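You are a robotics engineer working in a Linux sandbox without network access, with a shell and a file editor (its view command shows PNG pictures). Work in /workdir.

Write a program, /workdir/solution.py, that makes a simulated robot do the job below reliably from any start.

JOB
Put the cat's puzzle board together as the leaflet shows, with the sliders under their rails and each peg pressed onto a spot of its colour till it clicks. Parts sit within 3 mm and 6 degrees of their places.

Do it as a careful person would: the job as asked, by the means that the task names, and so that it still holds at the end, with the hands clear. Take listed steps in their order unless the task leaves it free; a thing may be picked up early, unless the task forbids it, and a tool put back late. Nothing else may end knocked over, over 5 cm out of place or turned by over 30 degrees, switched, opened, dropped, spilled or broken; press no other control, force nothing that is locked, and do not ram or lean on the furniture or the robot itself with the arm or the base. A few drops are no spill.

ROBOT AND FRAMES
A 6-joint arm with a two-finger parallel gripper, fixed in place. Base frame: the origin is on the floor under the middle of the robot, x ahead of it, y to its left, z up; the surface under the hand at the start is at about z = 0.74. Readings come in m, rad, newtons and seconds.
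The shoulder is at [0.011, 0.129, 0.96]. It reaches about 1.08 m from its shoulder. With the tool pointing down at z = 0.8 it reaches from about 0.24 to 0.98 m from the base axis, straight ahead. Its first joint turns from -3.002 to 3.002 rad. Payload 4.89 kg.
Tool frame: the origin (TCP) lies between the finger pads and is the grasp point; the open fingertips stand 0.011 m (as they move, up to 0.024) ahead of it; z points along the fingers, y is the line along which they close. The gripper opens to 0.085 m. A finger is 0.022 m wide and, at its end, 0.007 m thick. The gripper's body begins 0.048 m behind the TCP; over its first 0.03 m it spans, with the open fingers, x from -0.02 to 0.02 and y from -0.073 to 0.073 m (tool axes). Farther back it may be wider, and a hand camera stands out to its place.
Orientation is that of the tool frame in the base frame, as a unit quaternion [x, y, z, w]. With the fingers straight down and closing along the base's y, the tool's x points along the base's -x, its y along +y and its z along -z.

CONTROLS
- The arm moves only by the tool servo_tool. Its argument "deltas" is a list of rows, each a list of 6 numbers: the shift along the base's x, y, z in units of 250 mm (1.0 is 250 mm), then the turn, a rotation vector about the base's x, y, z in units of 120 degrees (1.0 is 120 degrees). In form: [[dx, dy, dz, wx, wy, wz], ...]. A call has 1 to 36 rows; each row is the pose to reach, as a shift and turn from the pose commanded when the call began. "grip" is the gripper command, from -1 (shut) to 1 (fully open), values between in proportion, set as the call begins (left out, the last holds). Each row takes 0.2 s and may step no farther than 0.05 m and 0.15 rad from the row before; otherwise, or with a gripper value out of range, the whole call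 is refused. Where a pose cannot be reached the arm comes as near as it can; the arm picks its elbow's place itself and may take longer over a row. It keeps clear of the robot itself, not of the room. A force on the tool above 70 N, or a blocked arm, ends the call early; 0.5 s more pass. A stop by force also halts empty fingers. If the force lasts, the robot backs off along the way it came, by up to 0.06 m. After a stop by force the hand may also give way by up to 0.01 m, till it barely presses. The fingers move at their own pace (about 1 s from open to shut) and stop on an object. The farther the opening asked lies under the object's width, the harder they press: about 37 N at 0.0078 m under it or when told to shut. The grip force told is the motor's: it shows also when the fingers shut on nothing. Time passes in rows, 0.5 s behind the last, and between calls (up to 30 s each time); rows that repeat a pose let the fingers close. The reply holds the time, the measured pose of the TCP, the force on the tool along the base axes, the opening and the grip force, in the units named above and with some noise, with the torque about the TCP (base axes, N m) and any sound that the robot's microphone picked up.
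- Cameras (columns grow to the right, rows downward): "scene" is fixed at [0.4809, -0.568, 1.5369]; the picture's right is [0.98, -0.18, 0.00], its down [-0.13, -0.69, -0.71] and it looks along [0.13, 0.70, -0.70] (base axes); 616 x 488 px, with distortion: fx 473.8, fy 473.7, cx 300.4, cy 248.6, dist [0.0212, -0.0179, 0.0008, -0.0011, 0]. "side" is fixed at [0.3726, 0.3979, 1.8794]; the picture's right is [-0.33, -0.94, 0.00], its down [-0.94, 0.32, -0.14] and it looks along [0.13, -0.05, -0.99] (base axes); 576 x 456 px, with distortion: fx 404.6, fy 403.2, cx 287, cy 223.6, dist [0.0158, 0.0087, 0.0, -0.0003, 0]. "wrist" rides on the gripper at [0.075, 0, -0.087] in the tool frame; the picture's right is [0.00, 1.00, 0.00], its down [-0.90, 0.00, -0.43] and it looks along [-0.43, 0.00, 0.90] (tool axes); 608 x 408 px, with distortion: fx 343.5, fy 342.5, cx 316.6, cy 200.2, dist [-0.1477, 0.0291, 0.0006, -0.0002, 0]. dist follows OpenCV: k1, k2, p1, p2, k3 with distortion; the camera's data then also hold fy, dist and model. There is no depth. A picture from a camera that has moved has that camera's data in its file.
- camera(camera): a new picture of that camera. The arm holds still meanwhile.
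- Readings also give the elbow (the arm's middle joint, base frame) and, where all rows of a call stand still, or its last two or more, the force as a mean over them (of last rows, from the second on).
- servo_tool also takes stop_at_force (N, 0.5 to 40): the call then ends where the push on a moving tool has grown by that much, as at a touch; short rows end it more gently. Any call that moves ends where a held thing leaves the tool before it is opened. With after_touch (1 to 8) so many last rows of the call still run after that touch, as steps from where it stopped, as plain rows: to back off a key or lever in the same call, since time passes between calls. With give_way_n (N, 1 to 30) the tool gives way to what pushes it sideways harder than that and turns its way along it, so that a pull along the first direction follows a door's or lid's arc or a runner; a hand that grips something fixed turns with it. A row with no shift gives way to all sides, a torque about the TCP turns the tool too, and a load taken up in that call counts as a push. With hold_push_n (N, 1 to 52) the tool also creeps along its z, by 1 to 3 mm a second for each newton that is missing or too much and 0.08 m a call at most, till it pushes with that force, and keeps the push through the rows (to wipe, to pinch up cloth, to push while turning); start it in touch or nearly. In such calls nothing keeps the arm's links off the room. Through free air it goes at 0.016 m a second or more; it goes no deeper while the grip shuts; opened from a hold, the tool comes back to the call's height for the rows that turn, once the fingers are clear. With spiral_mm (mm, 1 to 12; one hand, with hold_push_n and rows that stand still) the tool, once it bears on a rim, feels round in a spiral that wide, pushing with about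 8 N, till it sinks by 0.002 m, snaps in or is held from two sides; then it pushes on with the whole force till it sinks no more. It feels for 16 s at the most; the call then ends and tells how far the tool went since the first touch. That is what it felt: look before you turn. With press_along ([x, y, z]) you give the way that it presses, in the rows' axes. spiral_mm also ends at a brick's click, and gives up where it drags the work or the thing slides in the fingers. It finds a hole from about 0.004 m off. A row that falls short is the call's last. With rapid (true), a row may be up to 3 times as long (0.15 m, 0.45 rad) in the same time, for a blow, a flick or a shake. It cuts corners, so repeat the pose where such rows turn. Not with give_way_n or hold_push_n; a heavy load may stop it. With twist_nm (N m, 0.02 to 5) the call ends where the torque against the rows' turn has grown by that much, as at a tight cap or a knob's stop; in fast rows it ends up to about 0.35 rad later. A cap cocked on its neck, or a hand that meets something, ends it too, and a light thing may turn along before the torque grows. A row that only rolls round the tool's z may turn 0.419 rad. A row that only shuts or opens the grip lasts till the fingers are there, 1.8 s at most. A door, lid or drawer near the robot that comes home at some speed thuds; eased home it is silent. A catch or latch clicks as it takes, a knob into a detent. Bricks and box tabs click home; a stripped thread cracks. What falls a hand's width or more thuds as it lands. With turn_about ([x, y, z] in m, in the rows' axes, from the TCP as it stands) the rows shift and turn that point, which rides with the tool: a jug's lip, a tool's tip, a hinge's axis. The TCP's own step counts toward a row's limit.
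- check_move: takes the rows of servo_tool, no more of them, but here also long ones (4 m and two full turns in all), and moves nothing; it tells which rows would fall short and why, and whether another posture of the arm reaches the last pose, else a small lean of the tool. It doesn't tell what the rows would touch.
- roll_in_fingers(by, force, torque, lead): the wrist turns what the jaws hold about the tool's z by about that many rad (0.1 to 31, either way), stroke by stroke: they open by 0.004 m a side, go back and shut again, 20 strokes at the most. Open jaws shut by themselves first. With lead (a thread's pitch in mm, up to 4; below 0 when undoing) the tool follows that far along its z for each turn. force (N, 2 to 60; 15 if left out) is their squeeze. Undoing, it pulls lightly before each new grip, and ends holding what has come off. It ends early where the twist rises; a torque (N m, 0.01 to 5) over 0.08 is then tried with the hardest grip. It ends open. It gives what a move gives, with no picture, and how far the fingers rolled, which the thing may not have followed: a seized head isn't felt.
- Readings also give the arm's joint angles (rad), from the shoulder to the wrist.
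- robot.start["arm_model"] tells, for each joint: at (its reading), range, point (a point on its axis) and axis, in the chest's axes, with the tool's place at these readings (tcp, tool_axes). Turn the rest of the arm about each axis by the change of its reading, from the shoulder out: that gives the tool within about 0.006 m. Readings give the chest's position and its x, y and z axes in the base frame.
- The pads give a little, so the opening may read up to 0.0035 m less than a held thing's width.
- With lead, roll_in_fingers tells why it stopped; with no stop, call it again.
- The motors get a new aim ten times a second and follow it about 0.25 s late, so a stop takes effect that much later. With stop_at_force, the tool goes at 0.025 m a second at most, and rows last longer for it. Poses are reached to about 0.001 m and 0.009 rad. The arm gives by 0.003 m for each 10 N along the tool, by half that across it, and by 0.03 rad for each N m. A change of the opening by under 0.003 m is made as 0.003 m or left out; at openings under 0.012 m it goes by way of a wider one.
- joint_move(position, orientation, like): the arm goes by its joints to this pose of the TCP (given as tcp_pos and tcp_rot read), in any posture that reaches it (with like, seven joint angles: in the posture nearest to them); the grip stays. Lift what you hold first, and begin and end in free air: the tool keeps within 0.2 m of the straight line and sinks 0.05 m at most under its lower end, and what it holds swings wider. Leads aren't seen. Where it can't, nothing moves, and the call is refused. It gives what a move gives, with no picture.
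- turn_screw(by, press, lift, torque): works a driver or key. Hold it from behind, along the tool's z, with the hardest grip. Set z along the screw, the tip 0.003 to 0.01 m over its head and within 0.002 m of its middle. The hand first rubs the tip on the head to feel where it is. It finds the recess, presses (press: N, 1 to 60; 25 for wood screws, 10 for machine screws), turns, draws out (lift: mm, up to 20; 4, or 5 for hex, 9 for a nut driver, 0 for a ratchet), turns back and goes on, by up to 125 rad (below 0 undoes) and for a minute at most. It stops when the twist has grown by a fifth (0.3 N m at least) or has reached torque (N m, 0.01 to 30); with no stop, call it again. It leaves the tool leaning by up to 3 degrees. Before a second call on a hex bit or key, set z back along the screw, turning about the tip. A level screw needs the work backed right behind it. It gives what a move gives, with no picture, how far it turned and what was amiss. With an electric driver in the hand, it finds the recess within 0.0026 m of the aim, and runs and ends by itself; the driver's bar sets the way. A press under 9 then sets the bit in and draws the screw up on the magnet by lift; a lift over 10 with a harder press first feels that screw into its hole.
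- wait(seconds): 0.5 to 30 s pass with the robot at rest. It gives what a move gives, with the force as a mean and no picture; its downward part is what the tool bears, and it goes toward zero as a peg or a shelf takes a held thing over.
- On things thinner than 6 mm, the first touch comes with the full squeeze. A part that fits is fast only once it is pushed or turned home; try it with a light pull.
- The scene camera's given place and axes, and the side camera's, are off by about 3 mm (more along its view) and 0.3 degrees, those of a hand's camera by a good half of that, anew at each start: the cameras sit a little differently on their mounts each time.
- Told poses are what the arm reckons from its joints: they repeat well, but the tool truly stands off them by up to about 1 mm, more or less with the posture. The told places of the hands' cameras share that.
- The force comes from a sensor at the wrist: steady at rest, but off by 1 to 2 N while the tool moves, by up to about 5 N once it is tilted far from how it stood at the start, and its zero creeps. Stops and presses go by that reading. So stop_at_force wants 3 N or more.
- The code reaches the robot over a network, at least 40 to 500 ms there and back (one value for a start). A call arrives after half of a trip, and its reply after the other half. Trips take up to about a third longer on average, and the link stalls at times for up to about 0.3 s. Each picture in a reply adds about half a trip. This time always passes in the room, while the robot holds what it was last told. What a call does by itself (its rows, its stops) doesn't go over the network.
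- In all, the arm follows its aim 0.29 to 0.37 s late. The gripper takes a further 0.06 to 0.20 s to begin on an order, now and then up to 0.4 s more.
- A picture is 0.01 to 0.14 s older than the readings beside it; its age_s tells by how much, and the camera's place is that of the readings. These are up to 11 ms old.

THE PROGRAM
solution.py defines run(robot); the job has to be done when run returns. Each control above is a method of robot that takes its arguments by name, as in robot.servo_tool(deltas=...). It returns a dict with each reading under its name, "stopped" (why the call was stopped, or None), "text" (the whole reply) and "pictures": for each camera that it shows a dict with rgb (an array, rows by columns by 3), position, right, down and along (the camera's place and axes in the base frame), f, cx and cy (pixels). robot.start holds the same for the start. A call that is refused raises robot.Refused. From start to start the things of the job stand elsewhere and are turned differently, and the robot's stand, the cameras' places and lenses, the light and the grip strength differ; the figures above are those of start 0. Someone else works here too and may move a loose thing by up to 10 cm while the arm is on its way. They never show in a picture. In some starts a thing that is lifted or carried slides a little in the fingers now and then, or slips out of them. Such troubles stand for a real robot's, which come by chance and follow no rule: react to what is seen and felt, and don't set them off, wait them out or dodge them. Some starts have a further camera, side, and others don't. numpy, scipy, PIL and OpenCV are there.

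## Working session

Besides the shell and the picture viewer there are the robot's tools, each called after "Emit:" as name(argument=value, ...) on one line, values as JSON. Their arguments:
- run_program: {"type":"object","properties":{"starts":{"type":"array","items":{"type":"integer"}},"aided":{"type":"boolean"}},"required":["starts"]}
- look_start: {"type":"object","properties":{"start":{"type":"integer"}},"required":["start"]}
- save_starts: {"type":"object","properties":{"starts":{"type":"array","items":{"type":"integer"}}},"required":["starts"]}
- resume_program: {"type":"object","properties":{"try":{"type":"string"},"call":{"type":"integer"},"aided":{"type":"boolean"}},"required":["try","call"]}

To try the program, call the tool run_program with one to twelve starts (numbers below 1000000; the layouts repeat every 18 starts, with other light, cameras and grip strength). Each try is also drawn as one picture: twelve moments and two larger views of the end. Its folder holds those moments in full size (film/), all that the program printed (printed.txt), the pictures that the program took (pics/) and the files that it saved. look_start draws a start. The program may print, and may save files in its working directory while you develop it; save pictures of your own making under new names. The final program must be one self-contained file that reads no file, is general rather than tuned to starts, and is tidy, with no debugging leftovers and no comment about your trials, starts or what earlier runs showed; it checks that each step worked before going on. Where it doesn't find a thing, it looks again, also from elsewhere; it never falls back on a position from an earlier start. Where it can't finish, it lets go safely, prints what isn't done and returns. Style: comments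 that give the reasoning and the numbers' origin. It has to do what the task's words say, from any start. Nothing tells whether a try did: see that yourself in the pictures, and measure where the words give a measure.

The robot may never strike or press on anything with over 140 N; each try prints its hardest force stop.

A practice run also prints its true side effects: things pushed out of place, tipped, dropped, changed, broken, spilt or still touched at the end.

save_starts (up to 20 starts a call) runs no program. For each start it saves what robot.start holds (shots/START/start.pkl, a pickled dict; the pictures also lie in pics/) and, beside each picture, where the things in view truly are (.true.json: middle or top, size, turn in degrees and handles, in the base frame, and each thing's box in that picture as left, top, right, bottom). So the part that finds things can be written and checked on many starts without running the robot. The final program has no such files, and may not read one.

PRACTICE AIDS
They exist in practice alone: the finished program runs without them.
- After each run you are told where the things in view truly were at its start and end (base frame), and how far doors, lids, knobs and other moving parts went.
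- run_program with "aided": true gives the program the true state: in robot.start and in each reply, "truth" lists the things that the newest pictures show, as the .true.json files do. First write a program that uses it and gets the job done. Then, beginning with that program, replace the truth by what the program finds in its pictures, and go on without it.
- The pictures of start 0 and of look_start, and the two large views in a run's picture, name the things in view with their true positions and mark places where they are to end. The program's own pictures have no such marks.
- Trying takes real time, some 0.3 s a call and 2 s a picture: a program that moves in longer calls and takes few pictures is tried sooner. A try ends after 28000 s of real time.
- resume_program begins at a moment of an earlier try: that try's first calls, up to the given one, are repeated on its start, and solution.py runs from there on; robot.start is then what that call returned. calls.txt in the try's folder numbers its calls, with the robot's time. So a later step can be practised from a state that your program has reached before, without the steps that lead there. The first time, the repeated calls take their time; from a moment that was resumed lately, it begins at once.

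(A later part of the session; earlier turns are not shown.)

View /workdir/runs/034_start301/film.png

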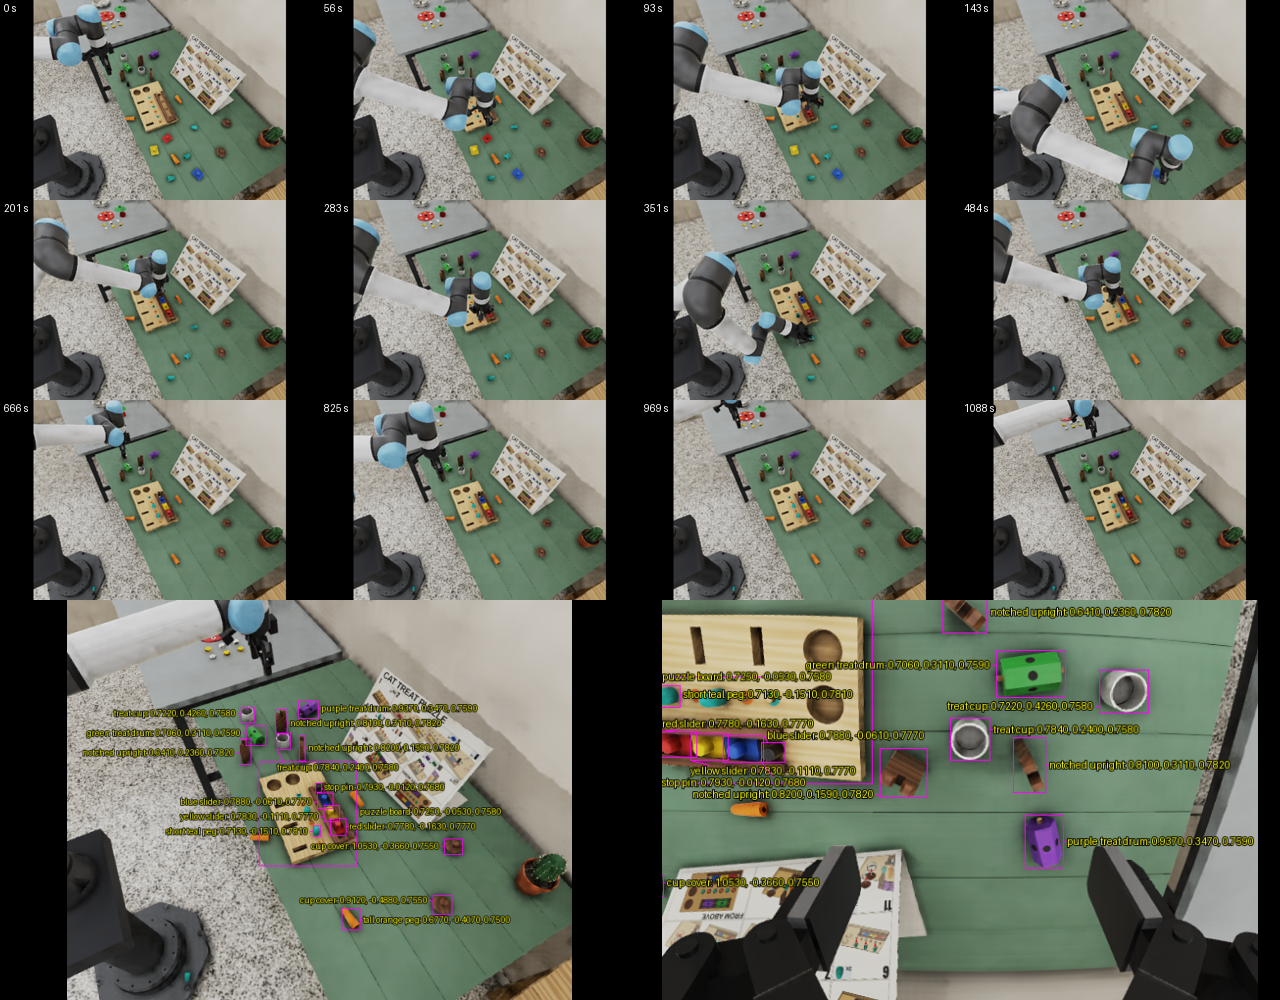

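```bash
cd /workdir/runs/034_start301; ls; ls pics | wc -l; sed -n 150,300p calls.txt | cut -c1-200
```

```text
calls.txt
film
film.png
pics
printed.txt
solution.py
410
150 284.7 s servo_tool
151 285.8 s servo_tool
152 285.9 s camera
153 287.0 s servo_tool
154 289.7 s servo_tool
155 291.1 s servo_tool
156 293.3 s servo_tool
157 294.4 s servo_tool
158 295.4 s servo_tool
159 296.8 s servo_tool
160 298.7 s servo_tool
161 299.9 s servo_tool
162 299.9 s camera
163 303.8 s servo_tool
164 303.9 s camera
165 308.5 s servo_tool
166 309.6 s servo_tool
167 309.7 s camera
168 311.6 s servo_tool
169 312.8 s servo_tool
170 314.6 s servo_tool
171 316.2 s servo_tool
172 317.4 s servo_tool
173 321.3 s servo_tool
174 322.4 s servo_tool
175 322.6 s camera
176 325.0 s servo_tool
177 326.1 s servo_tool
178 327.3 s servo_tool
179 330.1 s servo_tool
180 332.9 s servo_tool
181 334.2 s servo_tool
182 334.3 s camera
183 336.2 s servo_tool
184 337.6 s servo_tool
185 339.4 s servo_tool
186 340.7 s servo_tool
187 341.9 s servo_tool
188 346.7 s servo_tool
189 347.8 s servo_tool
190 347.9 s camera
191 350.9 s servo_tool
192 352.2 s servo_tool
193 353.4 s servo_tool
194 355.2 s servo_tool
195 358.8 s servo_tool
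196 360.0 s servo_tool
197 360.1 s camera
198 362.1 s servo_tool
199 363.2 s servo_tool
200 365.3 s servo_tool
201 366.9 s servo_tool
202 368.0 s servo_tool
203 369.8 s servo_tool
204 371.6 s servo_tool
205 374.4 s servo_tool
206 374.5 s camera
207 378.2 s servo_tool
208 378.3 s camera
209 381.7 s servo_tool
210 381.8 s camera
211 384.4 s servo_tool
212 384.5 s camera
213 387.9 s servo_tool
214 388.0 s camera
215 391.6 s servo_tool
216 391.7 s camera
217 394.4 s servo_tool
218 397.8 s servo_tool
219 397.9 s camera
220 400.7 s servo_tool
221 400.8 s camera
222 403.7 s servo_tool
223 403.8 s camera
224 406.2 s servo_tool
225 406.3 s camera
226 409.1 s servo_tool
227 409.2 s camera
228 412.2 s servo_tool
229 412.3 s camera
230 420.1 s servo_tool
231 421.3 s servo_tool
232 421.4 s camera
233 423.2 s servo_tool
234 424.4 s servo_tool
235 426.2 s servo_tool
236 427.5 s servo_tool
237 428.7 s servo_tool
238 432.2 s servo_tool
239 433.4 s servo_tool
240 433.5 s camera
241 435.9 s servo_tool
242 437.3 s servo_tool
243 438.4 s servo_tool
244 441.4 s servo_tool
245 444.1 s servo_tool
246 445.5 s servo_tool
247 445.6 s camera
248 447.4 s servo_tool
249 448.6 s servo_tool
250 450.4 s servo_tool
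251 451.9 s servo_tool
252 453.1 s servo_tool
253 457.9 s servo_tool
254 459.0 s servo_tool
255 459.1 s camera
256 462.0 s servo_tool
257 463.3 s servo_tool
258 464.5 s servo_tool
259 466.4 s servo_tool
260 469.9 s servo_tool
261 471.1 s servo_tool
262 471.2 s camera
263 473.1 s servo_tool
264 474.3 s servo_tool
265 476.3 s servo_tool
266 477.8 s servo_tool
267 479.0 s servo_tool
268 482.6 s servo_tool
269 483.9 s servo_tool
270 484.0 s camera
271 485.1 s servo_tool
272 487.9 s servo_tool
273 489.2 s servo_tool
274 491.4 s servo_tool
275 492.6 s servo_tool
276 493.6 s servo_tool
277 494.8 s servo_tool
278 496.1 s servo_tool
279 497.5 s servo_tool
280 497.6 s camera
281 501.4 s servo_tool
282 501.5 s camera
283 503.1 s servo_tool
284 504.5 s servo_tool
285 504.6 s camera
286 508.3 s servo_tool
287 508.4 s camera
288 512.0 s servo_tool
289 512.1 s camera
290 513.9 s servo_tool
291 513.9 s camera
292 517.6 s servo_tool
293 517.7 s camera
294 521.4 s servo_tool
295 521.4 s camera
296 524.6 s servo_tool
297 527.9 s servo_tool
298 528.0 s camera
299 530.9 s servo_tool
300 531.1 s camera
```

```bash
cd /workdir/dev; cat src/d_world.py
```

```text
# ---------------------------------------------------------------- what is where
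# Maps cover all that the arm reaches ahead of it; their rows run along x, their columns along y.

MAP_CORNER, MAP_SPAN, CELL = np.array([0.2, -1.1]), np.array([1.2, 2.2]), 4 * MM
FLOOR = np.stack(np.meshgrid(*[c + (np.arange(round(s / CELL)) + 0.5) * CELL for c, s in zip(MAP_CORNER, MAP_SPAN)],
                             [TABLE], indexing="ij"), -1)[:, :, 0]
FROM_BASE, REACH = np.linalg.norm(FLOOR[..., :2], axis=2), 1.13  # the shoulder's 1.08 m, counted from the base
SPACE = FLOOR[::2, ::2, None] + np.outer(np.arange(12, 120, 8), EZ) * MM  # up to a drum on top of the uprights
TUMBLES = Rotation.random(250, random_state=0).as_matrix()  # any turn is within some 25 degrees of one of these


def shares(labels, *colours):
    """Among the views that see a spot, the share that show one of these colours there."""
    return (np.isin(labels, colours).sum(0) / np.maximum((labels != UNSEEN).sum(0), 1)).astype(np.float32)


def bare_table(labels):
    """Where any view shows the table's green, less specks."""
    return cv2.morphologyEx((labels == BENCH).any(0).astype(np.uint8), cv2.MORPH_OPEN, disc(2))


def largest_blob(mask):
    """The largest patch in a map, not counting what is thinner than three cells."""
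    _, blobs = cv2.connectedComponents(cv2.morphologyEx(mask.astype(np.uint8), cv2.MORPH_OPEN, disc(1)))
    return blobs == 1 + np.bincount(blobs.ravel(), minlength=2)[1:].argmax()


def best_match(pattern, degrees):
    """Slides and turns a pattern over maps. pattern(x, y), in mm, lists (map, region, weight); the
    score is the weighted sum of each map's mean over its region. Returns the best score and pose."""
    steps = np.arange(-63, 64) * CELL / MM
    u, v = np.meshgrid(steps, steps, indexing="ij")
    best = (-np.inf, None)
    for angle in np.asarray(degrees) * DEG:
        c, s = np.cos(angle), np.sin(angle)
        score = sum(cv2.filter2D(values, -1, region * np.float32(weight / region.sum()), borderType=cv2.BORDER_CONSTANT)
                    for values, region, weight in pattern(c * u + s * v, c * v - s * u))
        if score.max() > best[0]:
            best = score.max(), pose(FLOOR.reshape(-1, 3)[score.argmax()], turn(EZ * angle))
    return best


def find_board(views):
    """Rough pose of the board, or None: pale wood with dark rails along one side, on the green table."""
    labels = np.array([view.colours_at(FLOOR + EZ * BOARD_TOP * MM) for view in views])
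    wood, brown, bench = shares(labels, WOOD), shares(labels, BROWN), shares(labels, BENCH)

    def pattern(x, y):
        top, around = (abs(x) < 160) & (abs(y) < 100), (abs(x) < 180) & (abs(y) < 120)
        track = (x > -156) & (x < MOUTH_X) & (abs(y - TRACK_Y) < 30)
        return [(wood - bench, top & ~track, 1), (brown, track & (abs(y - TRACK_Y) > 15), 0.5),
                (bench - wood, around & ~top, 1)]

    score, T = best_match(pattern, range(0, 360, 3))
    return T if score > 1.1 else None  # 2.5 would be a perfect match; a bare edge of a wooden top stays under 1


def fit_new_part(kinds, spots, pictures, solids, aloft=None):
    """The part of one of these kinds that best explains a patch of its colour, or None.

    spots: where it may lie flat; aloft: where else its middle may be, at any tilt.
    pictures: for each view its labels, less whatever is explained already.
    """
    own, views = kinds[0].own, list(pictures)
    worth = own - 2.0 * np.isin(np.arange(len(own)), (BENCH, WOOD))  # other colours may be things in front

    def areas(kind, T):
        pieces = [apply(T, piece) for piece in kind.pieces]
        return sum(np.bincount(labels[view.paint(pieces)], minlength=len(own)) * view.pixel_size(T[:3, 3]) ** 2
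                   for view, labels in pictures.items())

    def best_guesses(stances, spots, count):
        guesses, spots = [], spots[::1 + len(spots) // 200]
        for kind, poses in stances:
            points = apply(np.array(poses), kind.probes)[:, None] + spots[:, None]
            score = sum(worth[view.read(labels, view.project(points))].sum(-1) for view, labels in pictures.items())
            guesses += [(kind, shifted(poses[k], spots[score[k].argmax()])) for k in np.argsort(-score.max(1))[:count]]
        return sorted(guesses, key=lambda guess: -areas(*guess) @ worth)[:6]

    def best_fit(guesses, spread):
        fits = [(kind, *fit_part(kind, T, views, solids, spread)) for kind, T in guesses]
        return max(fits, key=lambda fit: fit[2] * max(areas(*fit[:2]) @ worth, 0))

    guesses = best_guesses([(kind, [kind.lying(a, np.zeros(3)) for a in kind.headings(axes, 30)])
                            for kind in kinds for axes in kind.rests], spots, 6)
    fit = best_fit(guesses, FLAT)
    if len(views) > 1 and fit[2] < 0.75:
        # It may lean on something; views from several sides tell.
        if aloft is not None:
            guesses += best_guesses([(kind, [pose(-a @ kind.middle, a) for a in TUMBLES]) for kind in kinds], aloft, 30)
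        leaning = best_fit([(kind, fit_part(kind, T, views, solids, FREE)[0]) for kind, T in guesses], FREE)
        fit = leaning if leaning[2] > fit[2] + 0.12 else fit
    kind, T, agreement = fit
    area = areas(kind, T)
    whole = any(np.mean(view.colours_at(apply(T, kind.probes)) != UNSEEN) > 0.9 for view in views)
    note("new", kind.name, T, agreement, area[own].sum() / max(area[1:].sum(), 1e-9), whole)
    return Part(kind, T) if whole and agreement > 0.6 and area[own].sum() > 0.6 * area[1:].sum() else None


class Part:
    def __init__(self, kind, T, place=None):
        self.kind, self.pose = kind, T
        self.place = place  # its place on the board, once it is there

    @property
    def pieces(self):
        return [apply(self.pose, piece) for piece in self.kind.pieces]

    @property
    def middle(self):
        return apply(self.pose, self.kind.middle)


class World:
    """The table, the board, the leaflet and the parts, as last seen."""

    def __init__(self):
        self.board = self.leaflet = None
        self.parts = []
        self.held = None  # the one of them that is in the jaws
        self.failed = []  # poses of the tool at which a move went wrong
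        self.table = np.zeros(FLOOR.shape[:2], bool)
        self.tall = np.zeros(FLOOR.shape[:2], bool)  # where things stand that don't belong to the job

    def pieces(self):
        return [piece for part in self.parts for piece in part.pieces]

    def solids(self, without=None):
        parts = [(part.pose, part.kind.planes) for part in self.parts if part is not without]
        return [(self.board, BOARD_PLANES)] + parts

    def missing(self):
        return [kind for kind in KINDS
                if sum(part.kind is kind for part in self.parts) < sum(place.kind is kind for place in PLACES)]

    def open_places(self):
        return [place for place in PLACES if not any(part.place is place for part in self.parts)]

    def on_board(self, points):
        return distance_to(BOARD_PLANES[:1], apply(inverse(self.board), points) * (1, 1, 0) + EZ * MM) < 0

    def in_track(self, part):
        """Whether this is a slider that has got under the rails, so that it must not be lifted."""
        x, y, z = apply(inverse(self.board), part.pose[:3, 3]) / MM
        return part.kind in SLIDERS and -160 < x < MOUTH_X + 26 and abs(y - TRACK_Y) < 6 and abs(z - BOARD_TOP) < 4

    def find_leaflet(self, views):
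        """Finds the leaflet's white foot, with bare table before and beside it. It is loose, too."""
        labels = np.array([view.colours_at(FLOOR) for view in views])
        bench, paper = bare_table(labels).astype(np.float32), shares(labels, *PAPER) * ~self.on_board(FLOOR)

        def pattern(x, y):
            band, card = (x > 0) & (x < 60), abs(y) < 210
            return [(paper - bench, band & card, 1), (bench, (x < 0) & (x > -30) & card, 1),
                    (bench, band & (y > 210) & (y < 240), 0.5), (bench, band & (y < -210) & (y > -240), 0.5)]

        score, T = best_match(pattern, range(-60, 61))
        if score > 2.3:  # 3 would be perfect; the table's edge before a wall gives 2
            self.leaflet = fit_leaflet(T, views, self.solids())

    def map_table(self, views):
        """Finds the table's outline, the leaflet and other tall things, from views all over the table."""
        self.find_leaflet(views)
        labels = np.array([view.colours_at(FLOOR) for view in views])
        bare = bare_table(labels)
        cells = np.argwhere(largest_blob(shares(labels, BENCH) > 0.6))[:, ::-1].astype(np.int32)
        self.table = cv2.fillConvexPoly(np.zeros_like(bare), cv2.convexHull(cells), 1) > 0
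        frame = cv2.fillConvexPoly(np.zeros_like(bare), np.int32(cv2.boxPoints(cv2.minAreaRect(cells))), 1) > 0
        covered = frame & (bare == 0)
        for T, planes in (self.board, BOARD_PLANES), (self.leaflet, LEAFLET_PLANES):
            if T is not None:
                covered &= distance_to(planes, apply(inverse(T), FLOOR + EZ * MM)) > 10 * MM
        # No part covers a patch 7 cm across.
        self.tall = cv2.morphologyEx(covered.astype(np.uint8), cv2.MORPH_OPEN, disc(8)) > 0
        # The wall and other people's tables begin behind and beside this one.
        beyond = cv2.dilate(frame.astype(np.uint8), disc(25)) == 0
        self.tall |= beyond & (FLOOR[..., 0] > FLOOR[self.table][:, 0].min())

    def track_board(self, views):
        """Fits the board to views of it. It is loose: pushes shift it a little, and someone may move it further."""
        T, agreement, count = fit_board(self.board, views, self.pieces())
        note("board", "", T, self.board, agreement, count)
        if agreement < 0.6 and len(views) > 1:
            for rough in self.board, find_board(views):
                if rough is not None and agreement < 0.6:
                    carried = [apply(rough @ inverse(self.board), piece)
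                               for part in self.parts if part.place for piece in part.pieces]
                    T, agreement, _ = fit_board(rough, views, carried, reaches=(14, 8, 5, 3))
        if agreement >= 0.6:
            for part in self.parts:
                if part.place:
                    part.pose = T @ inverse(self.board) @ part.pose
            self.board = T
        elif count >= 40:  # with fewer edge points, too little of it shows to tell
            raise Trouble("the board is no longer where it was")

    def update(self, views):
        """Brings the loose parts up to date with new pictures; someone may have moved them."""
        _, agreement, count = fit_board(self.board, views, self.pieces())
        if agreement < 0.4 and count >= 100:  # a glimpse from afar can only tell of a gross move
            raise Trouble("the board is no longer where it was")
        for part in [part for part in self.parts if not part.place and part is not self.held]:
            probes, solids = apply(part.pose, part.kind.probes), self.solids(without=part)
            seeing = [view for view in views if np.mean(view.colours_at(probes) != UNSEEN) > 0.7]
            near = [view for view in seeing if view.pixel_size(part.middle) < 0.9 * MM or len(seeing) > 1]
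            if near:
                T, agreement = fit_part(part.kind, part.pose, near, solids)
                part.pose = T if agreement > 0.5 else part.pose
                probes = apply(part.pose, part.kind.probes)
            ground = (BENCH, WOOD) if self.on_board(part.middle) else BENCH  # a peg's sheen may look like wood
            bare = [np.isin(view.colours_at(probes), ground) & ~view.hidden(probes, solids) for view in seeing]
            sunk = self.on_board(part.middle) and part.middle[2] < TABLE + BOARD_TOP * MM
            if sunk or (seeing and np.mean(bare) > 0.3):
                note("gone", part.kind.name, part.pose, np.mean(bare or 0))
                self.parts.remove(part)
        self.search(views)

    def presence(self, part, views):
        """The share of a part's crown that shows its colour, or None unless two near views have it in sight."""
        crown, solids, own = apply(part.pose, part.kind.crown), self.solids(without=part), part.kind.own
        found = []
        for view in views:
            labels = view.colours_at(crown)[~view.hidden(crown, solids)]
            labels = labels[own[labels] | ~np.isin(labels, (UNSEEN, BLACK))]  # deep shade tells nothing
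            if len(labels) > 0.4 * len(crown):
                found.append(own[labels].mean())
        note("presence " + part.kind.name, np.round(np.array(found) * 100))
        return np.mean(found) if len(found) > 1 else None

    def stand_off(self, part, views):
        """Where a part that is at its place really is, how well that fits, and whether it is out of its seat.

        In a hole or track it can't tilt much, so the fit only shifts it, starting both from the seat
        and from where it would be stuck. A drum also rolls; with an end on a horn its middle is 8 mm up.
        """
        kind, seat = part.kind, Part(part.kind, self.board @ part.place.pose)
        way = self.board[:3, :3] @ unit(part.place.way)
        stuck = 6 * MM if kind in SLIDERS else 8 * MM if kind in DRUMS else part.place.way[2]
        spread = np.array([4 * MM, 4 * MM, 4 * MM * (kind not in SLIDERS), 10 * DEG * (kind in DRUMS), 0, 0])
        starts = [shifted(turned(seat.pose, seat.pose[:3, 0] * roll * DEG, seat.middle), way * out)
                  for roll in ((0, 20, 40) if kind in DRUMS else (0,)) for out in (0, stuck)]
        T, agreement = max((fit_part(kind, T, views, self.solids(without=part), spread, axes=self.board[:3, :3])
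                            for T in starts), key=lambda fit: fit[1])
        out = (apply(T, kind.middle) - seat.middle) @ way
        note("judge", kind.name, inverse(self.board) @ T, inverse(self.board) @ seat.pose, agreement, out / MM)
        return T, agreement, (abs(out) if kind in SLIDERS else out) > stuck / 2

    def check_seat(self, part, views, needed=0.55):
        """Takes a part off its place if near views show that it is gone (its presence is under `needed`) or
        stands out. Tells whether they showed it there. A peg's click says more about its seat than a picture."""
        views = [view for view in views if view.pixel_size(part.middle) < 1.2 * MM]
        presence = self.presence(part, views)
        if presence is None:
            return False
        T, agreement, out = (part.pose, 1, False) if part.kind in PEGS else self.stand_off(part, views)
        # Drums and covers are in plain sight on top; if their outline doesn't fit, they lie askew.
        if presence < needed or (agreement < 0.4 and part.kind in (*DRUMS, COVER)):
            part.place = None
            self.parts.remove(part)
            return False
        if out and agreement > 0.35:
            part.place, part.pose = None, T
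        return True

    def review_board(self, views):
        """Checks the board and all that sits in it."""
        self.track_board(views)
        for part in [part for part in self.parts if part.place]:
            self.check_seat(part, views)
        # A part that fell at the last moment may have dropped into its place; a peg still has to be pressed.
        for place in self.open_places():
            part = Part(place.kind, self.board @ place.pose, place)
            vacant = all(np.linalg.norm(other.middle - part.middle) > 12 * MM for other in self.parts)
            if vacant and place.kind in self.missing():
                self.parts.append(part)
                if not self.check_seat(part, views, needed=0.7):
                    self.parts = [other for other in self.parts if other is not part]
                elif part.kind in PEGS:
                    part.place = None

    def search(self, views):
        """Adds the parts that the pictures show and that aren't known yet."""
        leaflet = [] if self.leaflet is None else [apply(self.leaflet, LEAFLET[0])]
        inland = cv2.erode(self.table.astype(np.uint8), disc(3)) > 0  # the shade along its edge looks like a pin
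        area = inland & ~self.tall & (FROM_BASE < REACH + 0.05)
        self.search_table(area, views, leaflet + [apply(self.board, piece) for piece in BOARD[:4]])
        if len(views) > 1:
            # A part that has rolled against the leaflet shows in front of the card's lowest few cm.
            upper = [piece + self.leaflet[:3, 0] * 25 * MM for piece in leaflet]
            for kind in self.missing():
                self.search_space(kind, area[::2, ::2], views, upper)

    def search_table(self, area, views, scenery):
        """Colour by colour, fits parts to the patches of the table on which most views agree."""
        pictures = {view: np.where(view.paint(self.pieces() + scenery, grow=2) | view.fingers, UNSEEN, view.labels)
                    for view in views}
        pixels = {view: view.project(FLOOR[area] + EZ * 5 * MM) for view in views}
        for colours in dict.fromkeys(tuple(kind.colours) for kind in KINDS[::-1]):  # a cup's grey inside is no pin
            kinds, untried = [kind for kind in KINDS if tuple(kind.colours) == colours], area.astype(np.uint8)
            while True:
                labels = np.array([view.read(pictures[view], pixels[view]) for view in views])
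                votes = untried.copy()
                votes[area] &= shares(labels, *colours) > 0.55
                blob = largest_blob(votes)
                if not blob.any():
                    break
                untried[blob] = 0
                seeing = {view: pictures[view] for view, row in zip(views, labels)
                          if np.isin(row[blob[area]], colours).any()}
                part = fit_new_part(kinds, FLOOR[blob], seeing, self.solids())
                if part:
                    self.parts.append(part)
                    untried[blob] = 1  # the rest of the patch may be a second part
                    for view in views:
                        pictures[view][view.paint(part.pieces, grow=2)] = UNSEEN

    def search_space(self, kind, area, views, scenery):
        """Looks above the table for a missing part: it may have fallen on the board or lodged between other parts."""
        dull = kind in (PIN, UPRIGHT, CUP, COVER)  # rails, holes and shadows look like these
        alike = [piece for part in self.parts if dull or part.kind is kind for piece in part.pieces]
        alike += scenery + [apply(self.board, piece) for piece in (MARKS if dull else SPOTS)]
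        pictures = {view: np.where(view.paint(alike, grow=2) | view.fingers |
                                   view.paint(self.pieces(), grow=2) & ~kind.own[view.labels], UNSEEN, view.labels)
                    for view in views}
        labels = np.array([view.read(pictures[view], view.project(SPACE[area])) for view in views])
        votes = np.zeros(SPACE.shape[:3], bool)
        votes[area] = (shares(labels, *kind.colours) > 0.7) & (kind.own[labels].sum(0) > 1)
        blobs = label(votes)[0]
        sizes = np.bincount(blobs.ravel())[1:]
        for k in np.argsort(-sizes)[:3]:
            if sizes[k] < 6:  # the smallest part fills 18 cells
                return
            aloft = SPACE[blobs == k + 1]
            spots = np.unique(np.c_[aloft[:, :2], TABLE + self.on_board(aloft) * BOARD_TOP * MM], axis=0)
            seeing = {view: pictures[view] for view in views if kind.own[view.colours_at(aloft)].any()}
            part = fit_new_part([kind], spots, seeing, self.solids(), aloft)
            if part:
                self.parts.append(part)
                return


class Relief:
    """The height of whatever stands on each square mm, spread sideways by three margins.

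    What is above this relief can also come straight down from higher up.
    """
    TIGHT, ROOMY, WIDE = range(3)  # margins of 2, 8 and 48 mm: for fingers, for the hand, for the arm's links

    def __init__(self, world, without=()):
        def heights(points, cell):
            grid = np.zeros(np.rint(MAP_SPAN / cell).astype(int), np.int16)
            np.maximum.at(grid, self.cells(points, grid), np.rint((points[:, 2] - TABLE) / MM).astype(np.int16))
            return grid

        big = cv2.dilate(world.tall * np.int16(270), disc(1))  # as high as the leaflet, the tallest thing about
        if world.leaflet is not None:
            # Coarse cells bring the card forward by up to their width, which would box in a part at its foot.
            card = heights(apply(world.leaflet, LEAFLET_SKIN + EX * CELL), CELL)
            big = np.maximum(big, cv2.morphologyEx(card, cv2.MORPH_CLOSE, disc(2)))
        skins = [apply(part.pose, part.kind.skin) for part in world.parts if part not in (*without, world.held)]
        skins.append(np.zeros((0, 3)) if world.board is None else apply(world.board, BOARD_SKIN))
        fine = heights(np.vstack(skins), MM)
        fine = np.maximum(fine, cv2.resize(big, fine.shape[::-1], interpolation=cv2.INTER_NEAREST))
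        tight = cv2.dilate(fine, disc(2))
        self.maps = [tight, cv2.dilate(tight, disc(6)), cv2.dilate(tight[2::4, 2::4].copy(), disc(12))]

    @staticmethod
    def cells(points, grid):
        return tuple(np.clip((points[..., k] - MAP_CORNER[k]) * (n / MAP_SPAN[k]), 0, n - 1).astype(np.int32)
                     for k, n in enumerate(grid.shape))

    def headroom(self, points, margin):
        """How far the lowest of these points is above the relief."""
        grid = self.maps[margin]
        return (points[..., 2] - grid[self.cells(points, grid)] * MM).min(-1) - TABLE
```

```bash
cd /workdir/runs/034_start301; ls pics | sed -n 60,130p | tr '\n' ' '; ls film; cat /workdir/dev/src/e_arm.py /workdir/dev/src/f_plan.py
```

```text
147_wrist.png 155_wrist.json 155_wrist.png 164_wrist.json 164_wrist.png 172_wrist.json 172_wrist.png 182_wrist.json 182_wrist.png 193_wrist.json 193_wrist.png 195_wrist.json 195_wrist.png 198_wrist.json 198_wrist.png 207_wrist.json 207_wrist.png 215_wrist.json 215_wrist.png 223_wrist.json 223_wrist.png 231_wrist.json 231_wrist.png 241_wrist.json 241_wrist.png 243_wrist.json 243_wrist.png 245_wrist.json 245_wrist.png 247_wrist.json 247_wrist.png 249_wrist.json 249_wrist.png 252_wrist.json 252_wrist.png 255_wrist.json 255_wrist.png 257_wrist.json 257_wrist.png 259_wrist.json 259_wrist.png 261_wrist.json 261_wrist.png 263_wrist.json 263_wrist.png 265_wrist.json 265_wrist.png 269_wrist.json 269_wrist.png 277_wrist.json 277_wrist.png 285_wrist.json 285_wrist.png 294_wrist.json 294_wrist.png 301_wrist.json 301_wrist.png 310_wrist.json 310_wrist.png 320_wrist.json 320_wrist.png 322_wrist.json 322_wrist.png 325_wrist.json 325_wrist.png 327_wrist.json 327_wrist.png 330_wrist.json 330_wrist.png 332_wrist.json 332_wrist.png 00_0s.png
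01_56s.png
02_93s.png
03_143s.png
04_201s.png
05_283s.png
06_351s.png
07_484s.png
08_666s.png
09_825s.png
10_969s.png
11_1088s.png


# ---------------------------------------------------------------- the arm

class Linkage:
    """The arm's kinematics, from its model in robot.start. Joints 2 to 4 are parallel, so there is
    a closed form; the posture is the one that the arm starts in, with the elbow up."""

    def __init__(self, start):
        model, real = start["arm_model"], [0, 1, 3, 4, 5, 6]  # the third of the seven readings never moves
        chest = np.array(start["chest position"], float)
        self.at, self.limits = np.array(model["at"])[real], np.array(model["range"])[real]
        self.points, self.axes = np.array(model["point"])[real] + chest, unit(np.array(model["axis"])[real])
        self.home = pose(model["tcp"] + chest, Rotation.from_matrix(np.array(model["tool_axes"]).T).as_matrix())
        links = np.diff(self.points, axis=0)
        self.upper, self.fore = np.linalg.norm(np.cross(links[1:3], self.axes[1]), axis=1)
        self.aside, self.wrist = links[:4].sum(0) @ self.axes[1], -links[4] @ self.axes[4]
        self.hand = (self.home[:3, 3] - self.points[4]) @ self.axes[5]
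        self.zero = 0
        self.zero = self.at - self.solve(self.home)[0]

    def solve(self, T):
        """For tool poses: the joint angles, the reach to spare (below 0: too far), and points along
        the middle of the forearm and the wrist."""
        def dot(a, b):
            return np.sum(a * b, -1)

        x, y, z = (T[..., :3, k] for k in range(3))
        last = T[..., :3, 3] - z * self.hand - self.points[0]
        away = np.maximum(np.hypot(last[..., 0], last[..., 1]), self.aside)
        q1 = np.arctan2(last[..., 1], last[..., 0]) - np.arcsin(self.aside / away)
        out = np.stack([np.cos(q1), np.sin(q1), 0 * q1], -1)
        side = np.cross(EZ, out)
        fifth = unit(np.cross(side, z))
        first = last + fifth * self.wrist
        r, h = dot(first, out), first[..., 2]
        cosine = (r * r + h * h - self.upper ** 2 - self.fore ** 2) / (2 * self.upper * self.fore)
        q3 = np.arccos(np.clip(cosine, -1, 1))
        q2 = np.arctan2(r, h) - np.arctan2(self.fore * np.sin(q3), self.upper + self.fore * np.cos(q3))
        q4 = q2 + q3 + np.arctan2(-fifth[..., 2], -dot(fifth, out))
        angles = np.stack([q1, q2, q3, q4, np.arccos(dot(z, side)), np.arctan2(-dot(y, fifth), dot(x, fifth))], -1)
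        elbow = self.upper * (out * np.sin(q2)[..., None] + EZ * np.cos(q2)[..., None])
        bend = first - side * self.aside
        # Each of the wrist's housings stands out some 4 cm behind its joint.
        tubes = [(elbow, bend, 14), (bend - side * 0.04, first, 7), (first + fifth * 0.04, last, 6)]
        links = np.concatenate([np.linspace(a, b, n, axis=-2) for a, b, n in tubes], -2)
        return angles + self.zero, self.upper + self.fore - np.hypot(r, h), links + self.points[0]

    def tool(self, angles):
        T = self.home
        for axis, point, change in list(zip(self.axes, self.points, angles - self.at))[::-1]:
            T = turned(T, axis * change, point)
        return T


LINK_RADIUS = 48 * MM  # the wrist's housings, with a few mm to spare
GIVE = 0.4 * MM  # under a push the robot's aim lies deeper than the tool, by about this much a newton


class Arm:
    """Moves the tool to poses in the base frame and keeps the latest readings.

    pose is where the tool is. aim is the pose that the robot was last told, from which rows count;
    friction in the joints leaves the two up to a millimetre apart. load is the upward force on the
    tool, counted from the last reading in free air, since the sensor's zero creeps.
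    """

    def __init__(self, robot):
        self.robot, self.linkage = robot, Linkage(robot.start)
        self.clicked, self.tare = False, 0
        self.take(robot.start, self.linkage.home, True)

    def take(self, reading, asked, stopped):
        self.opening, self.load = reading["opening"], reading["ft_force"][2] - self.tare
        self.clicked |= any(sound in str(reading.get("heard")) for sound in ("snap", "click"))
        read = pose(reading["tcp_pos"], Rotation.from_quat(reading["tcp_rot"]).as_matrix())
        # The reading of the tool's turn is noisy, so the turn asked for stands unless they clearly differ.
        self.pose = pose(read[:3, 3], asked[:3, :3]) if np.linalg.norm(turn_between(asked, read)) < 0.02 else read
        arrived = not stopped and np.linalg.norm(read[:3, 3] - asked[:3, 3]) < 2 * MM
        self.aim = blend(asked, self.pose, 0.3) if arrived else self.pose

    def follow(self, poses, step=0.045, pause=0, opening=None, **options):
        """Goes through the poses in rows of `step` and 0.14 rad at most, just under the robot's limits.
        Returns why it stopped early, or None."""
        rows = [self.aim]
        for T in poses:
            start = rows[-1]
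            length, angle = np.linalg.norm(T[:3, 3] - start[:3, 3]), np.linalg.norm(turn_between(start, T))
            count = int(max(length / step, angle / 0.14))
            rows += [blend(start, T, (k + 1) / (count + 1)) for k in range(count + 1)]
        rows += rows[-1:] * pause
        if opening is not None:
            options["grip"] = float(np.clip(2 * opening / OPEN - 1, -1, 1))
        while len(rows) > 1:
            # A row's turn is a rotation vector from the call's first pose, which holds up to half a turn.
            start, batch = rows[0], rows[1:23]
            deltas = [np.r_[(T[:3, 3] - start[:3, 3]) / 0.25, turn_between(start, T) / (120 * DEG)].tolist()
                      for T in batch]
            try:
                reading = self.robot.servo_tool(deltas=deltas, **options)
            except self.robot.Refused as why:
                raise Trouble(why) from why
            self.take(reading, batch[-1], reading["stopped"])
            if reading["stopped"]:
                return reading["stopped"]
            rows = rows[len(batch):]
        return None

    def move(self, T, **options):
        """Straight to a pose through free air. After a push the robot's aim lies deeper than the tool
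        got, so the first tries may fall short."""
        for _ in range(4):
            stopped = self.follow([T], **options)
            if stopped:
                raise Trouble(stopped)
            if np.linalg.norm(self.pose[:3, 3] - T[:3, 3]) < 3 * MM:
                return
        raise Trouble("the arm doesn't get to its pose")

    def rise(self, height):
        self.move(self.reachable(shifted(self.aim, EZ * height)), step=0.02)

    def feel(self, *poses, force):
        """Slowly through the poses; tells whether something was touched on the way. The sensor is up to 2 N
        off while the tool moves, so 4 to 7 N is as light a touch as can be trusted."""
        stopped = self.follow(poses, step=5 * MM, stop_at_force=force)
        if stopped and "force" not in stopped:
            raise Trouble(stopped)
        return bool(stopped)

    def push(self, force, **options):
        """Presses straight down for two seconds, or as long as the options take."""
        return self.follow([self.aim], pause=9, hold_push_n=force, press_along=[0, 0, -1], **options)

    def ease(self, rise=0):
        """Takes a push off, and rises that much further."""
        if rise or self.load > 4:
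            self.follow([shifted(self.aim, EZ * (rise + GIVE * max(self.load, 0)))])

    def is_caught(self):
        """Whether what the jaws hold is down in a hole: raised off its seat, it can't go sideways.
        The loose board, at about 1 kg, stands the 4 N that tell."""
        self.ease(2.5 * MM)
        start = self.aim
        caught = self.feel(shifted(start, start[:3, 1] * 5 * MM), force=4)
        self.follow([start])
        return caught

    def is_fast(self):
        """Whether what the jaws hold stands a light pull; if not, it is lifted by 20 mm. The tool may be
        pulling already, so its load counts as well as any growth of it. No part weighs over 1 N."""
        self.ease()
        start = self.aim
        fast = self.load < -3.5 or self.feel(self.reachable(shifted(start, EZ * 20 * MM)), force=4) or self.load < -3.5
        if fast:
            self.move(start)
        return fast

    def set_jaws(self, opening):
        self.follow([self.aim], opening=opening)

    def reachable(self, T):
        """The pose, drawn in towards the base as far as it has to be."""
        for _ in range(3):
            lack = np.maximum(2 * MM - self.linkage.solve(T)[1], 0)
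            T = shifted(T, -unit((T[..., :3, 3] - self.linkage.points[0]) * (1, 1, 0)) * lack[..., None])
        return T

    def lifted(self, T, relief, cloud, gap):
        """Poses raised till the cloud (in the tool frame) and the links pass `gap` above everything."""
        room = np.minimum(relief.headroom(apply(T, cloud), Relief.ROOMY),
                          relief.headroom(self.linkage.solve(T)[2], Relief.WIDE) - LINK_RADIUS + gap)
        return self.reachable(shifted(T, np.maximum(gap - room, 0)[..., None] * EZ))

    def travel(self, goal, relief, cloud, gap=18 * MM, floor=0, step=0.048, **options):
        """Up, across and down to the goal, with the cloud's lowest point at least `floor` over the table.

        The tool goes straight, which keeps it over the table, and turns as the joints would, which
        keeps them off their limits.
        """
        ends = self.linkage.solve(np.array([self.aim, goal]))[0]
        length, angle = np.linalg.norm(goal[:3, 3] - self.aim[:3, 3]), np.abs(ends[1] - ends[0]).max()
        count = int(max(length / 0.04, angle / 0.13)) + 1  # of rows, each checked at four points
        way = np.array([self.linkage.tool(angles) for angles in np.linspace(*ends, 4 * count + 1)])
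        way[:, :3, 3] = np.linspace(self.aim[:3, 3], goal[:3, 3], len(way))
        way[0], way[-1] = self.aim, goal
        way = self.reachable(way)
        lift = np.maximum(self.lifted(way, relief, cloud, gap)[:, 2, 3] - way[:, 2, 3],
                          TABLE + floor - apply(way, cloud)[..., 2].min(1))
        # The arm lags and cuts corners, so it rises a row early; and it doesn't dip between two obstacles.
        lift = maximum_filter1d(lift, 13)
        lift = np.minimum(np.maximum.accumulate(lift), np.maximum.accumulate(lift[::-1])[::-1])
        way = self.reachable(shifted(way, lift[:, None] * EZ))[::4]
        if lift[0] > 2 * MM:
            self.move(way[0], step=0.03)
        stopped = self.follow(way[1:], step=step, **options)
        if stopped:
            raise Trouble(stopped)
        if np.linalg.norm(self.pose[:3, 3] - goal[:3, 3]) > 2 * MM:
            self.move(goal, step=0.03, pause=options.get("pause", 0))
        self.tare, self.load = self.tare + self.load, 0


# ---------------------------------------------------------------- grips and routes

PLAY = 10 * MM  # the jaws come over a part this much wider than it is
STEEPEST = 51 * DEG  # with the tool leaning further, the hand or the wrist comes down to the table
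HOVER = 30 * MM  # the last look before a part goes down is from this high
BACK = 70 * MM  # from this far back along the tool the camera has the grip's spot in the middle of its picture


@lru_cache(None)
def hand_clouds(opening_mm):
    """Points on the fingers, close together, and on the rest of the hand, further apart."""
    pieces, _ = hand_shape(opening_mm)
    return skin(pieces[:4], 4 * MM), skin(pieces[4:], 12 * MM)


def hand_cloud(*openings):
    return np.vstack([cloud for opening in openings for cloud in hand_clouds(int(round(min(opening, OPEN) / MM)))])


def on_ends(closing):
    """Whether jaws that close along this line, in a peg's frame, do so within 45 degrees of its axis."""
    return abs(closing[2]) > np.cos(45 * DEG)


def bites(kind):
    """For all ways to hold a part: the pose of the fingertips in its frame, and how far they are past its axis."""
    for height, closing in kind.holds:
        askew, spot = abs(closing[2]) > 0.01, EZ * height * MM
        down = -kind.rests[1][2] if askew else -EZ
        pitches = range(-50, 60, 10) if askew else range(0, 190 if kind.spins else 360, 10)
        if on_ends(closing):
            along = (kind.skin - spot) @ closing
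            spot = spot + closing * (along.max() + along.min()) / 2
        for pitch, depth in product(pitches, np.array((5, 8, 11) if on_ends(closing) else (-2, 2, 6, 10)) * MM):
            z = turn(closing * pitch * DEG) @ down
            x, tips = np.cross(closing, z), spot + z * depth
            if on_ends(closing) and pitch:
                # A leaning pad only gets low enough for a peg's dome with one corner, kept 2 mm over the table.
                low = tips @ down + 11 * MM * abs(x @ down) + 2 * MM - (kind.corners @ down).max()
                tips = tips - x * max(low, 0) / (x @ down)
            yield pose(tips, np.c_[x, closing, z]), height * MM, depth


@lru_cache(None)
def grips(kind):
    """The sound ways to hold a part: the tool's poses in the part's frame, the widths and the costs."""
    def under_pads(points, grow):
        return points[(abs(points[:, 0]) < 11 * MM + grow) & (points[:, 2] < grow) & (points[:, 2] > -38 * MM - grow)]

    found = []
    for tips, height, depth in bites(kind):
        closing, points = tips[:3, 1], apply(inverse(tips), kind.skin)
        askew = abs(closing[2]) > 0.01
        # The same feature has to be between the pads if they land 1.5 mm off.
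        least, width, most = (2 * np.abs(under_pads(points, grow * MM)[:, 1]).max(initial=0) for grow in (-1.5, 0, 1.5))
        if most - least > (0.5 * MM if depth < 0 else np.inf if askew else 3 * MM):
            continue
        # A pad's edge on the slope of a peg would shoot it away, so both its ends should be 3 mm inside the pads.
        core = under_pads(points, -3 * MM)[:, 1]
        overhang = on_ends(closing) * (np.ptp(points[:, 1]) - core.max(initial=0) + core.min(initial=0))
        if overhang > 2.5 * MM:
            continue
        width, under = round(width / MM) * MM, under_pads(points, 0)
        points[:, 2] += tip_lead(width)
        if not 0 < width < OPEN - 5 * MM or distance_to(hand(width + 3 * MM)[1][2:], points[::5]).min() < MM:
            continue
        touching = under[np.abs(under[:, 1]) > width / 2 - 1.2 * MM][:, [0, 2]]
        span = np.linalg.norm(np.ptp(touching, axis=0))
        # A long line of contact keeps the part from swinging, and so does a hold near its middle.
        cost = 0.6 * max(0, 1 - span / (20 * MM)) + (0.1 * MM / depth if depth > 0 else 0.6)
        cost += 3 * abs(height - kind.middle[2])
        # Held askew across its body, it may turn in the jaws, the more so the nearer to the fingertips it is.
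        cost += askew * (1 + abs(closing[2] * closing[1]) * (1 if on_ends(closing) else 4 - depth / (5 * MM)))
        cost += overhang / (2 * MM)
        tool = shifted(tips, -tips[:3, 2] * tip_lead(width))
        found += [(tool @ pose(axes=turn(EZ * roll)), width, cost) for roll in (0, np.pi)]
    return tuple(np.array(column) for column in zip(*found))


Move = namedtuple("Move", "cost grip width start end last")  # start and end are the part's poses
REGRIP = 2.0  # the cost of setting a part down on the way, against that of an awkward grip


class Planner:
    """Finds a chain of grips and rests on the table that gets a part to its place.

    The costs only rank the choices: a comfortable grip costs about 0.5, one that leans far or has little
    room 1 to 2, and whatever would collide or is out of reach is infinite.
    """

    def __init__(self, linkage, world, part, choice=None, without=()):
        """choice: the only grips to consider, as from grips(); without: parts to leave out of account."""
        self.linkage, self.world, self.kind, self.part = linkage, world, part.kind, part
        self.relief = Relief(world, without=[part, *without])
        self.grips, self.widths, self.own_costs = choice or grips(part.kind)

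    def tool_costs(self, tools, widths, slant):
        """How awkward each tool pose is, with the jaws round a thing that wide; infinite if it can't be done.
        `slant` is how far (rad) the line between the jaws may be from level."""
        costs = np.full(len(tools), np.inf)
        level = np.flatnonzero((-tools[:, 2, 2] > np.cos(STEEPEST)) & (abs(tools[:, 2, 1]) < slant))
        angles, spare, links = self.linkage.solve(tools[level])
        limits = self.linkage.limits
        fine = (spare > 3 * MM) & np.all((angles > limits[:, 0] + 0.12) & (angles < limits[:, 1] - 0.12), 1)
        fine &= self.relief.headroom(links, Relief.WIDE) > LINK_RADIUS
        costs[level[fine]] = (0.6 * np.arccos(np.minimum(-tools[level, 2, 2], 1)) ** 2 + 4 * abs(tools[level, 2, 1]) +
                              0.04 * abs(angles[:, 5]) + 0.5 * np.maximum(1 - spare / 0.03, 0) ** 2)[fine]
        for T in self.world.failed:  # within 3 cm and 26 degrees, a try might well fail the same way again
            costs += (np.linalg.norm(tools[:, :3, 3] - T[:3, 3], axis=1) < 0.03) & (
                np.sum(tools[:, :3, :3] * T[:3, :3], (1, 2)) > 2.8)
        for width in np.unique(widths):
            shut, wide = (hand_clouds(int(round(min(w, OPEN) / MM))) for w in (width, width + PLAY))
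            fingers = np.vstack([shut[0], wide[0]])
            rows = np.flatnonzero(np.isfinite(costs) & (widths == width))
            room = self.relief.headroom(apply(tools[rows], fingers), Relief.TIGHT)
            # The fingers feel their way down, so at a pinch they may graze the table.
            costs[rows] += np.select([room < 0, room < 1.2 * MM], [np.inf, 1.5])
            for cloud, gap, penalty in (wide[1], 4 * MM, np.inf), (fingers, 1.2 * MM, 0.4):
                rows = rows[np.isfinite(costs[rows])]
                costs[rows[self.relief.headroom(apply(tools[rows], cloud), Relief.ROOMY) < gap]] += penalty
        return costs

    def options(self, T, usable=True, shifts=(np.zeros(3),), slant=0.06):
        """Per grip the least cost of holding the part at pose T, or at one that looks the same, and that pose.
        The cost is the worst over the shifts that the part goes through there."""
        alike = T @ self.kind.alike
        tools = (alike[:, None] @ self.grips)
        usable = np.broadcast_to(usable, tools.shape[:2])
        costs = np.full(usable.shape, np.inf)
        widths = np.broadcast_to(self.widths, usable.shape)[usable]
        costs[usable] = np.max([self.tool_costs(shifted(tools[usable], by), widths, slant) for by in shifts], 0)
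        return costs.min(0), alike[costs.argmin(0)]

    def free_spots(self, towards):
        """Spots with room all round, well within reach and away from the table's edge (a peg that falls
        over rolls in an arc some 15 cm across), best first."""
        free = self.world.table & (self.relief.maps[Relief.TIGHT][2::4, 2::4] == 0)
        room, inland = (distance_transform_edt(mask) * CELL for mask in (free, self.world.table))
        detour = sum(np.linalg.norm(FLOOR - point, axis=2) for point in (self.part.middle, towards))
        score = np.minimum(room, 0.09) - 0.05 * detour - 0.3 * np.maximum(FROM_BASE - 0.78, 0)
        score += 0.2 * np.minimum(inland, 0.18)
        score[(room < self.kind.radius + 15 * MM) | (FROM_BASE > 0.92)] = -np.inf
        for _ in range(4):
            if np.isfinite(score.max()):
                spot = FLOOR.reshape(-1, 3)[score.argmax()]
                yield spot
                score[np.linalg.norm(FLOOR - spot, axis=2) < 0.1] = -np.inf

    def move_to_table(self, here, froms, towards, there=None):
        """The best move to a free spot, or None. `here` and `there` are the grips' costs where the
        part is now and, if it is to go on, at its place."""
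        kind = self.kind
        slanted = [turn(EY * 40 * DEG), turn(EX * 40 * DEG)][:kind.squat * (2 - kind.spins)]
        all_axes = [axes for rest in kind.rests for axes in kind.headings(rest, 45)]
        steady, upright = len(all_axes), len(kind.headings(kind.rests[0], 45))
        all_axes += [axes for rest in slanted for axes in kind.headings(rest, 45)]
        for spot in self.free_spots(towards):
            costs, poses = map(np.array, zip(*[self.options(kind.lying(axes, spot)) for axes in all_axes]))
            onward = 0.3 * (np.arange(len(costs)) >= upright)  # the cost from each rest to the end
            if there is not None:
                holding = there
                for _ in range(4):
                    onward = REGRIP + (costs + self.own_costs + holding).min(1)
                    onward[steady:] = onward[:upright].min() + 1
                    holding = np.minimum(there, (costs + onward[:, None]).min(0))
            total = here + costs + onward[:, None]
            rest, k = np.unravel_index(total.argmin(), total.shape)
            if np.isfinite(total[rest, k]):
                return Move(total[rest, k], self.grips[k], self.widths[k], froms[k], poses[rest, k], False)
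        return None

    def clearing_move(self):
        """A move that gets the part out of the way, or None."""
        here, froms = self.options(self.part.pose, slant=0.5)
        return self.move_to_table(here + self.own_costs, froms, self.part.middle) if np.isfinite(here).any() else None

    def first_move(self, place):
        """The first move of the cheapest route to a place, or None."""
        goal, way = self.world.board @ place.pose, self.world.board[:3, :3] @ place.way
        shifts = (0 * way, way, way + EZ * HOVER)
        if self.world.in_track(self.part):
            shifts = (0 * way, self.part.pose[:3, 3] - goal[:3, 3])
        # Parts go in from straight above; the tool may lean a little to reach the far side.
        there, tos = self.options(goal, -self.grips[:, 2, 2] > np.cos(21 * DEG), shifts)
        there = there + 3 * (1 + self.grips[:, 2, 2]) ** 0.5
        if self.world.in_track(self.part):
            k = np.argmin(there + self.own_costs)
            start = min(self.part.pose @ self.kind.alike, key=lambda T: np.linalg.norm(turn_between(T, tos[k])))
            return Move(there[k], self.grips[k], self.widths[k], start, tos[k], True) if np.isfinite(there[k]) else None
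        here, froms = self.options(self.part.pose, slant=0.5)
        here = here + self.own_costs
        k = np.argmin(here + there)
        # The tilt of a leaning part is known too roughly to put it in; it had better be set down flat first.
        cost = here[k] + there[k] + (0 if self.kind.is_flat(self.part.pose) else 4 * REGRIP)
        moves = [Move(cost, self.grips[k], self.widths[k], froms[k], tos[k], True)]
        if moves[0].cost > REGRIP and np.isfinite(here).any():
            moves.append(self.move_to_table(here, froms, goal[:3, 3], there))
        moves = [move for move in moves if move and np.isfinite(move.cost)]
        return min(moves, key=lambda move: move.cost, default=None)
```

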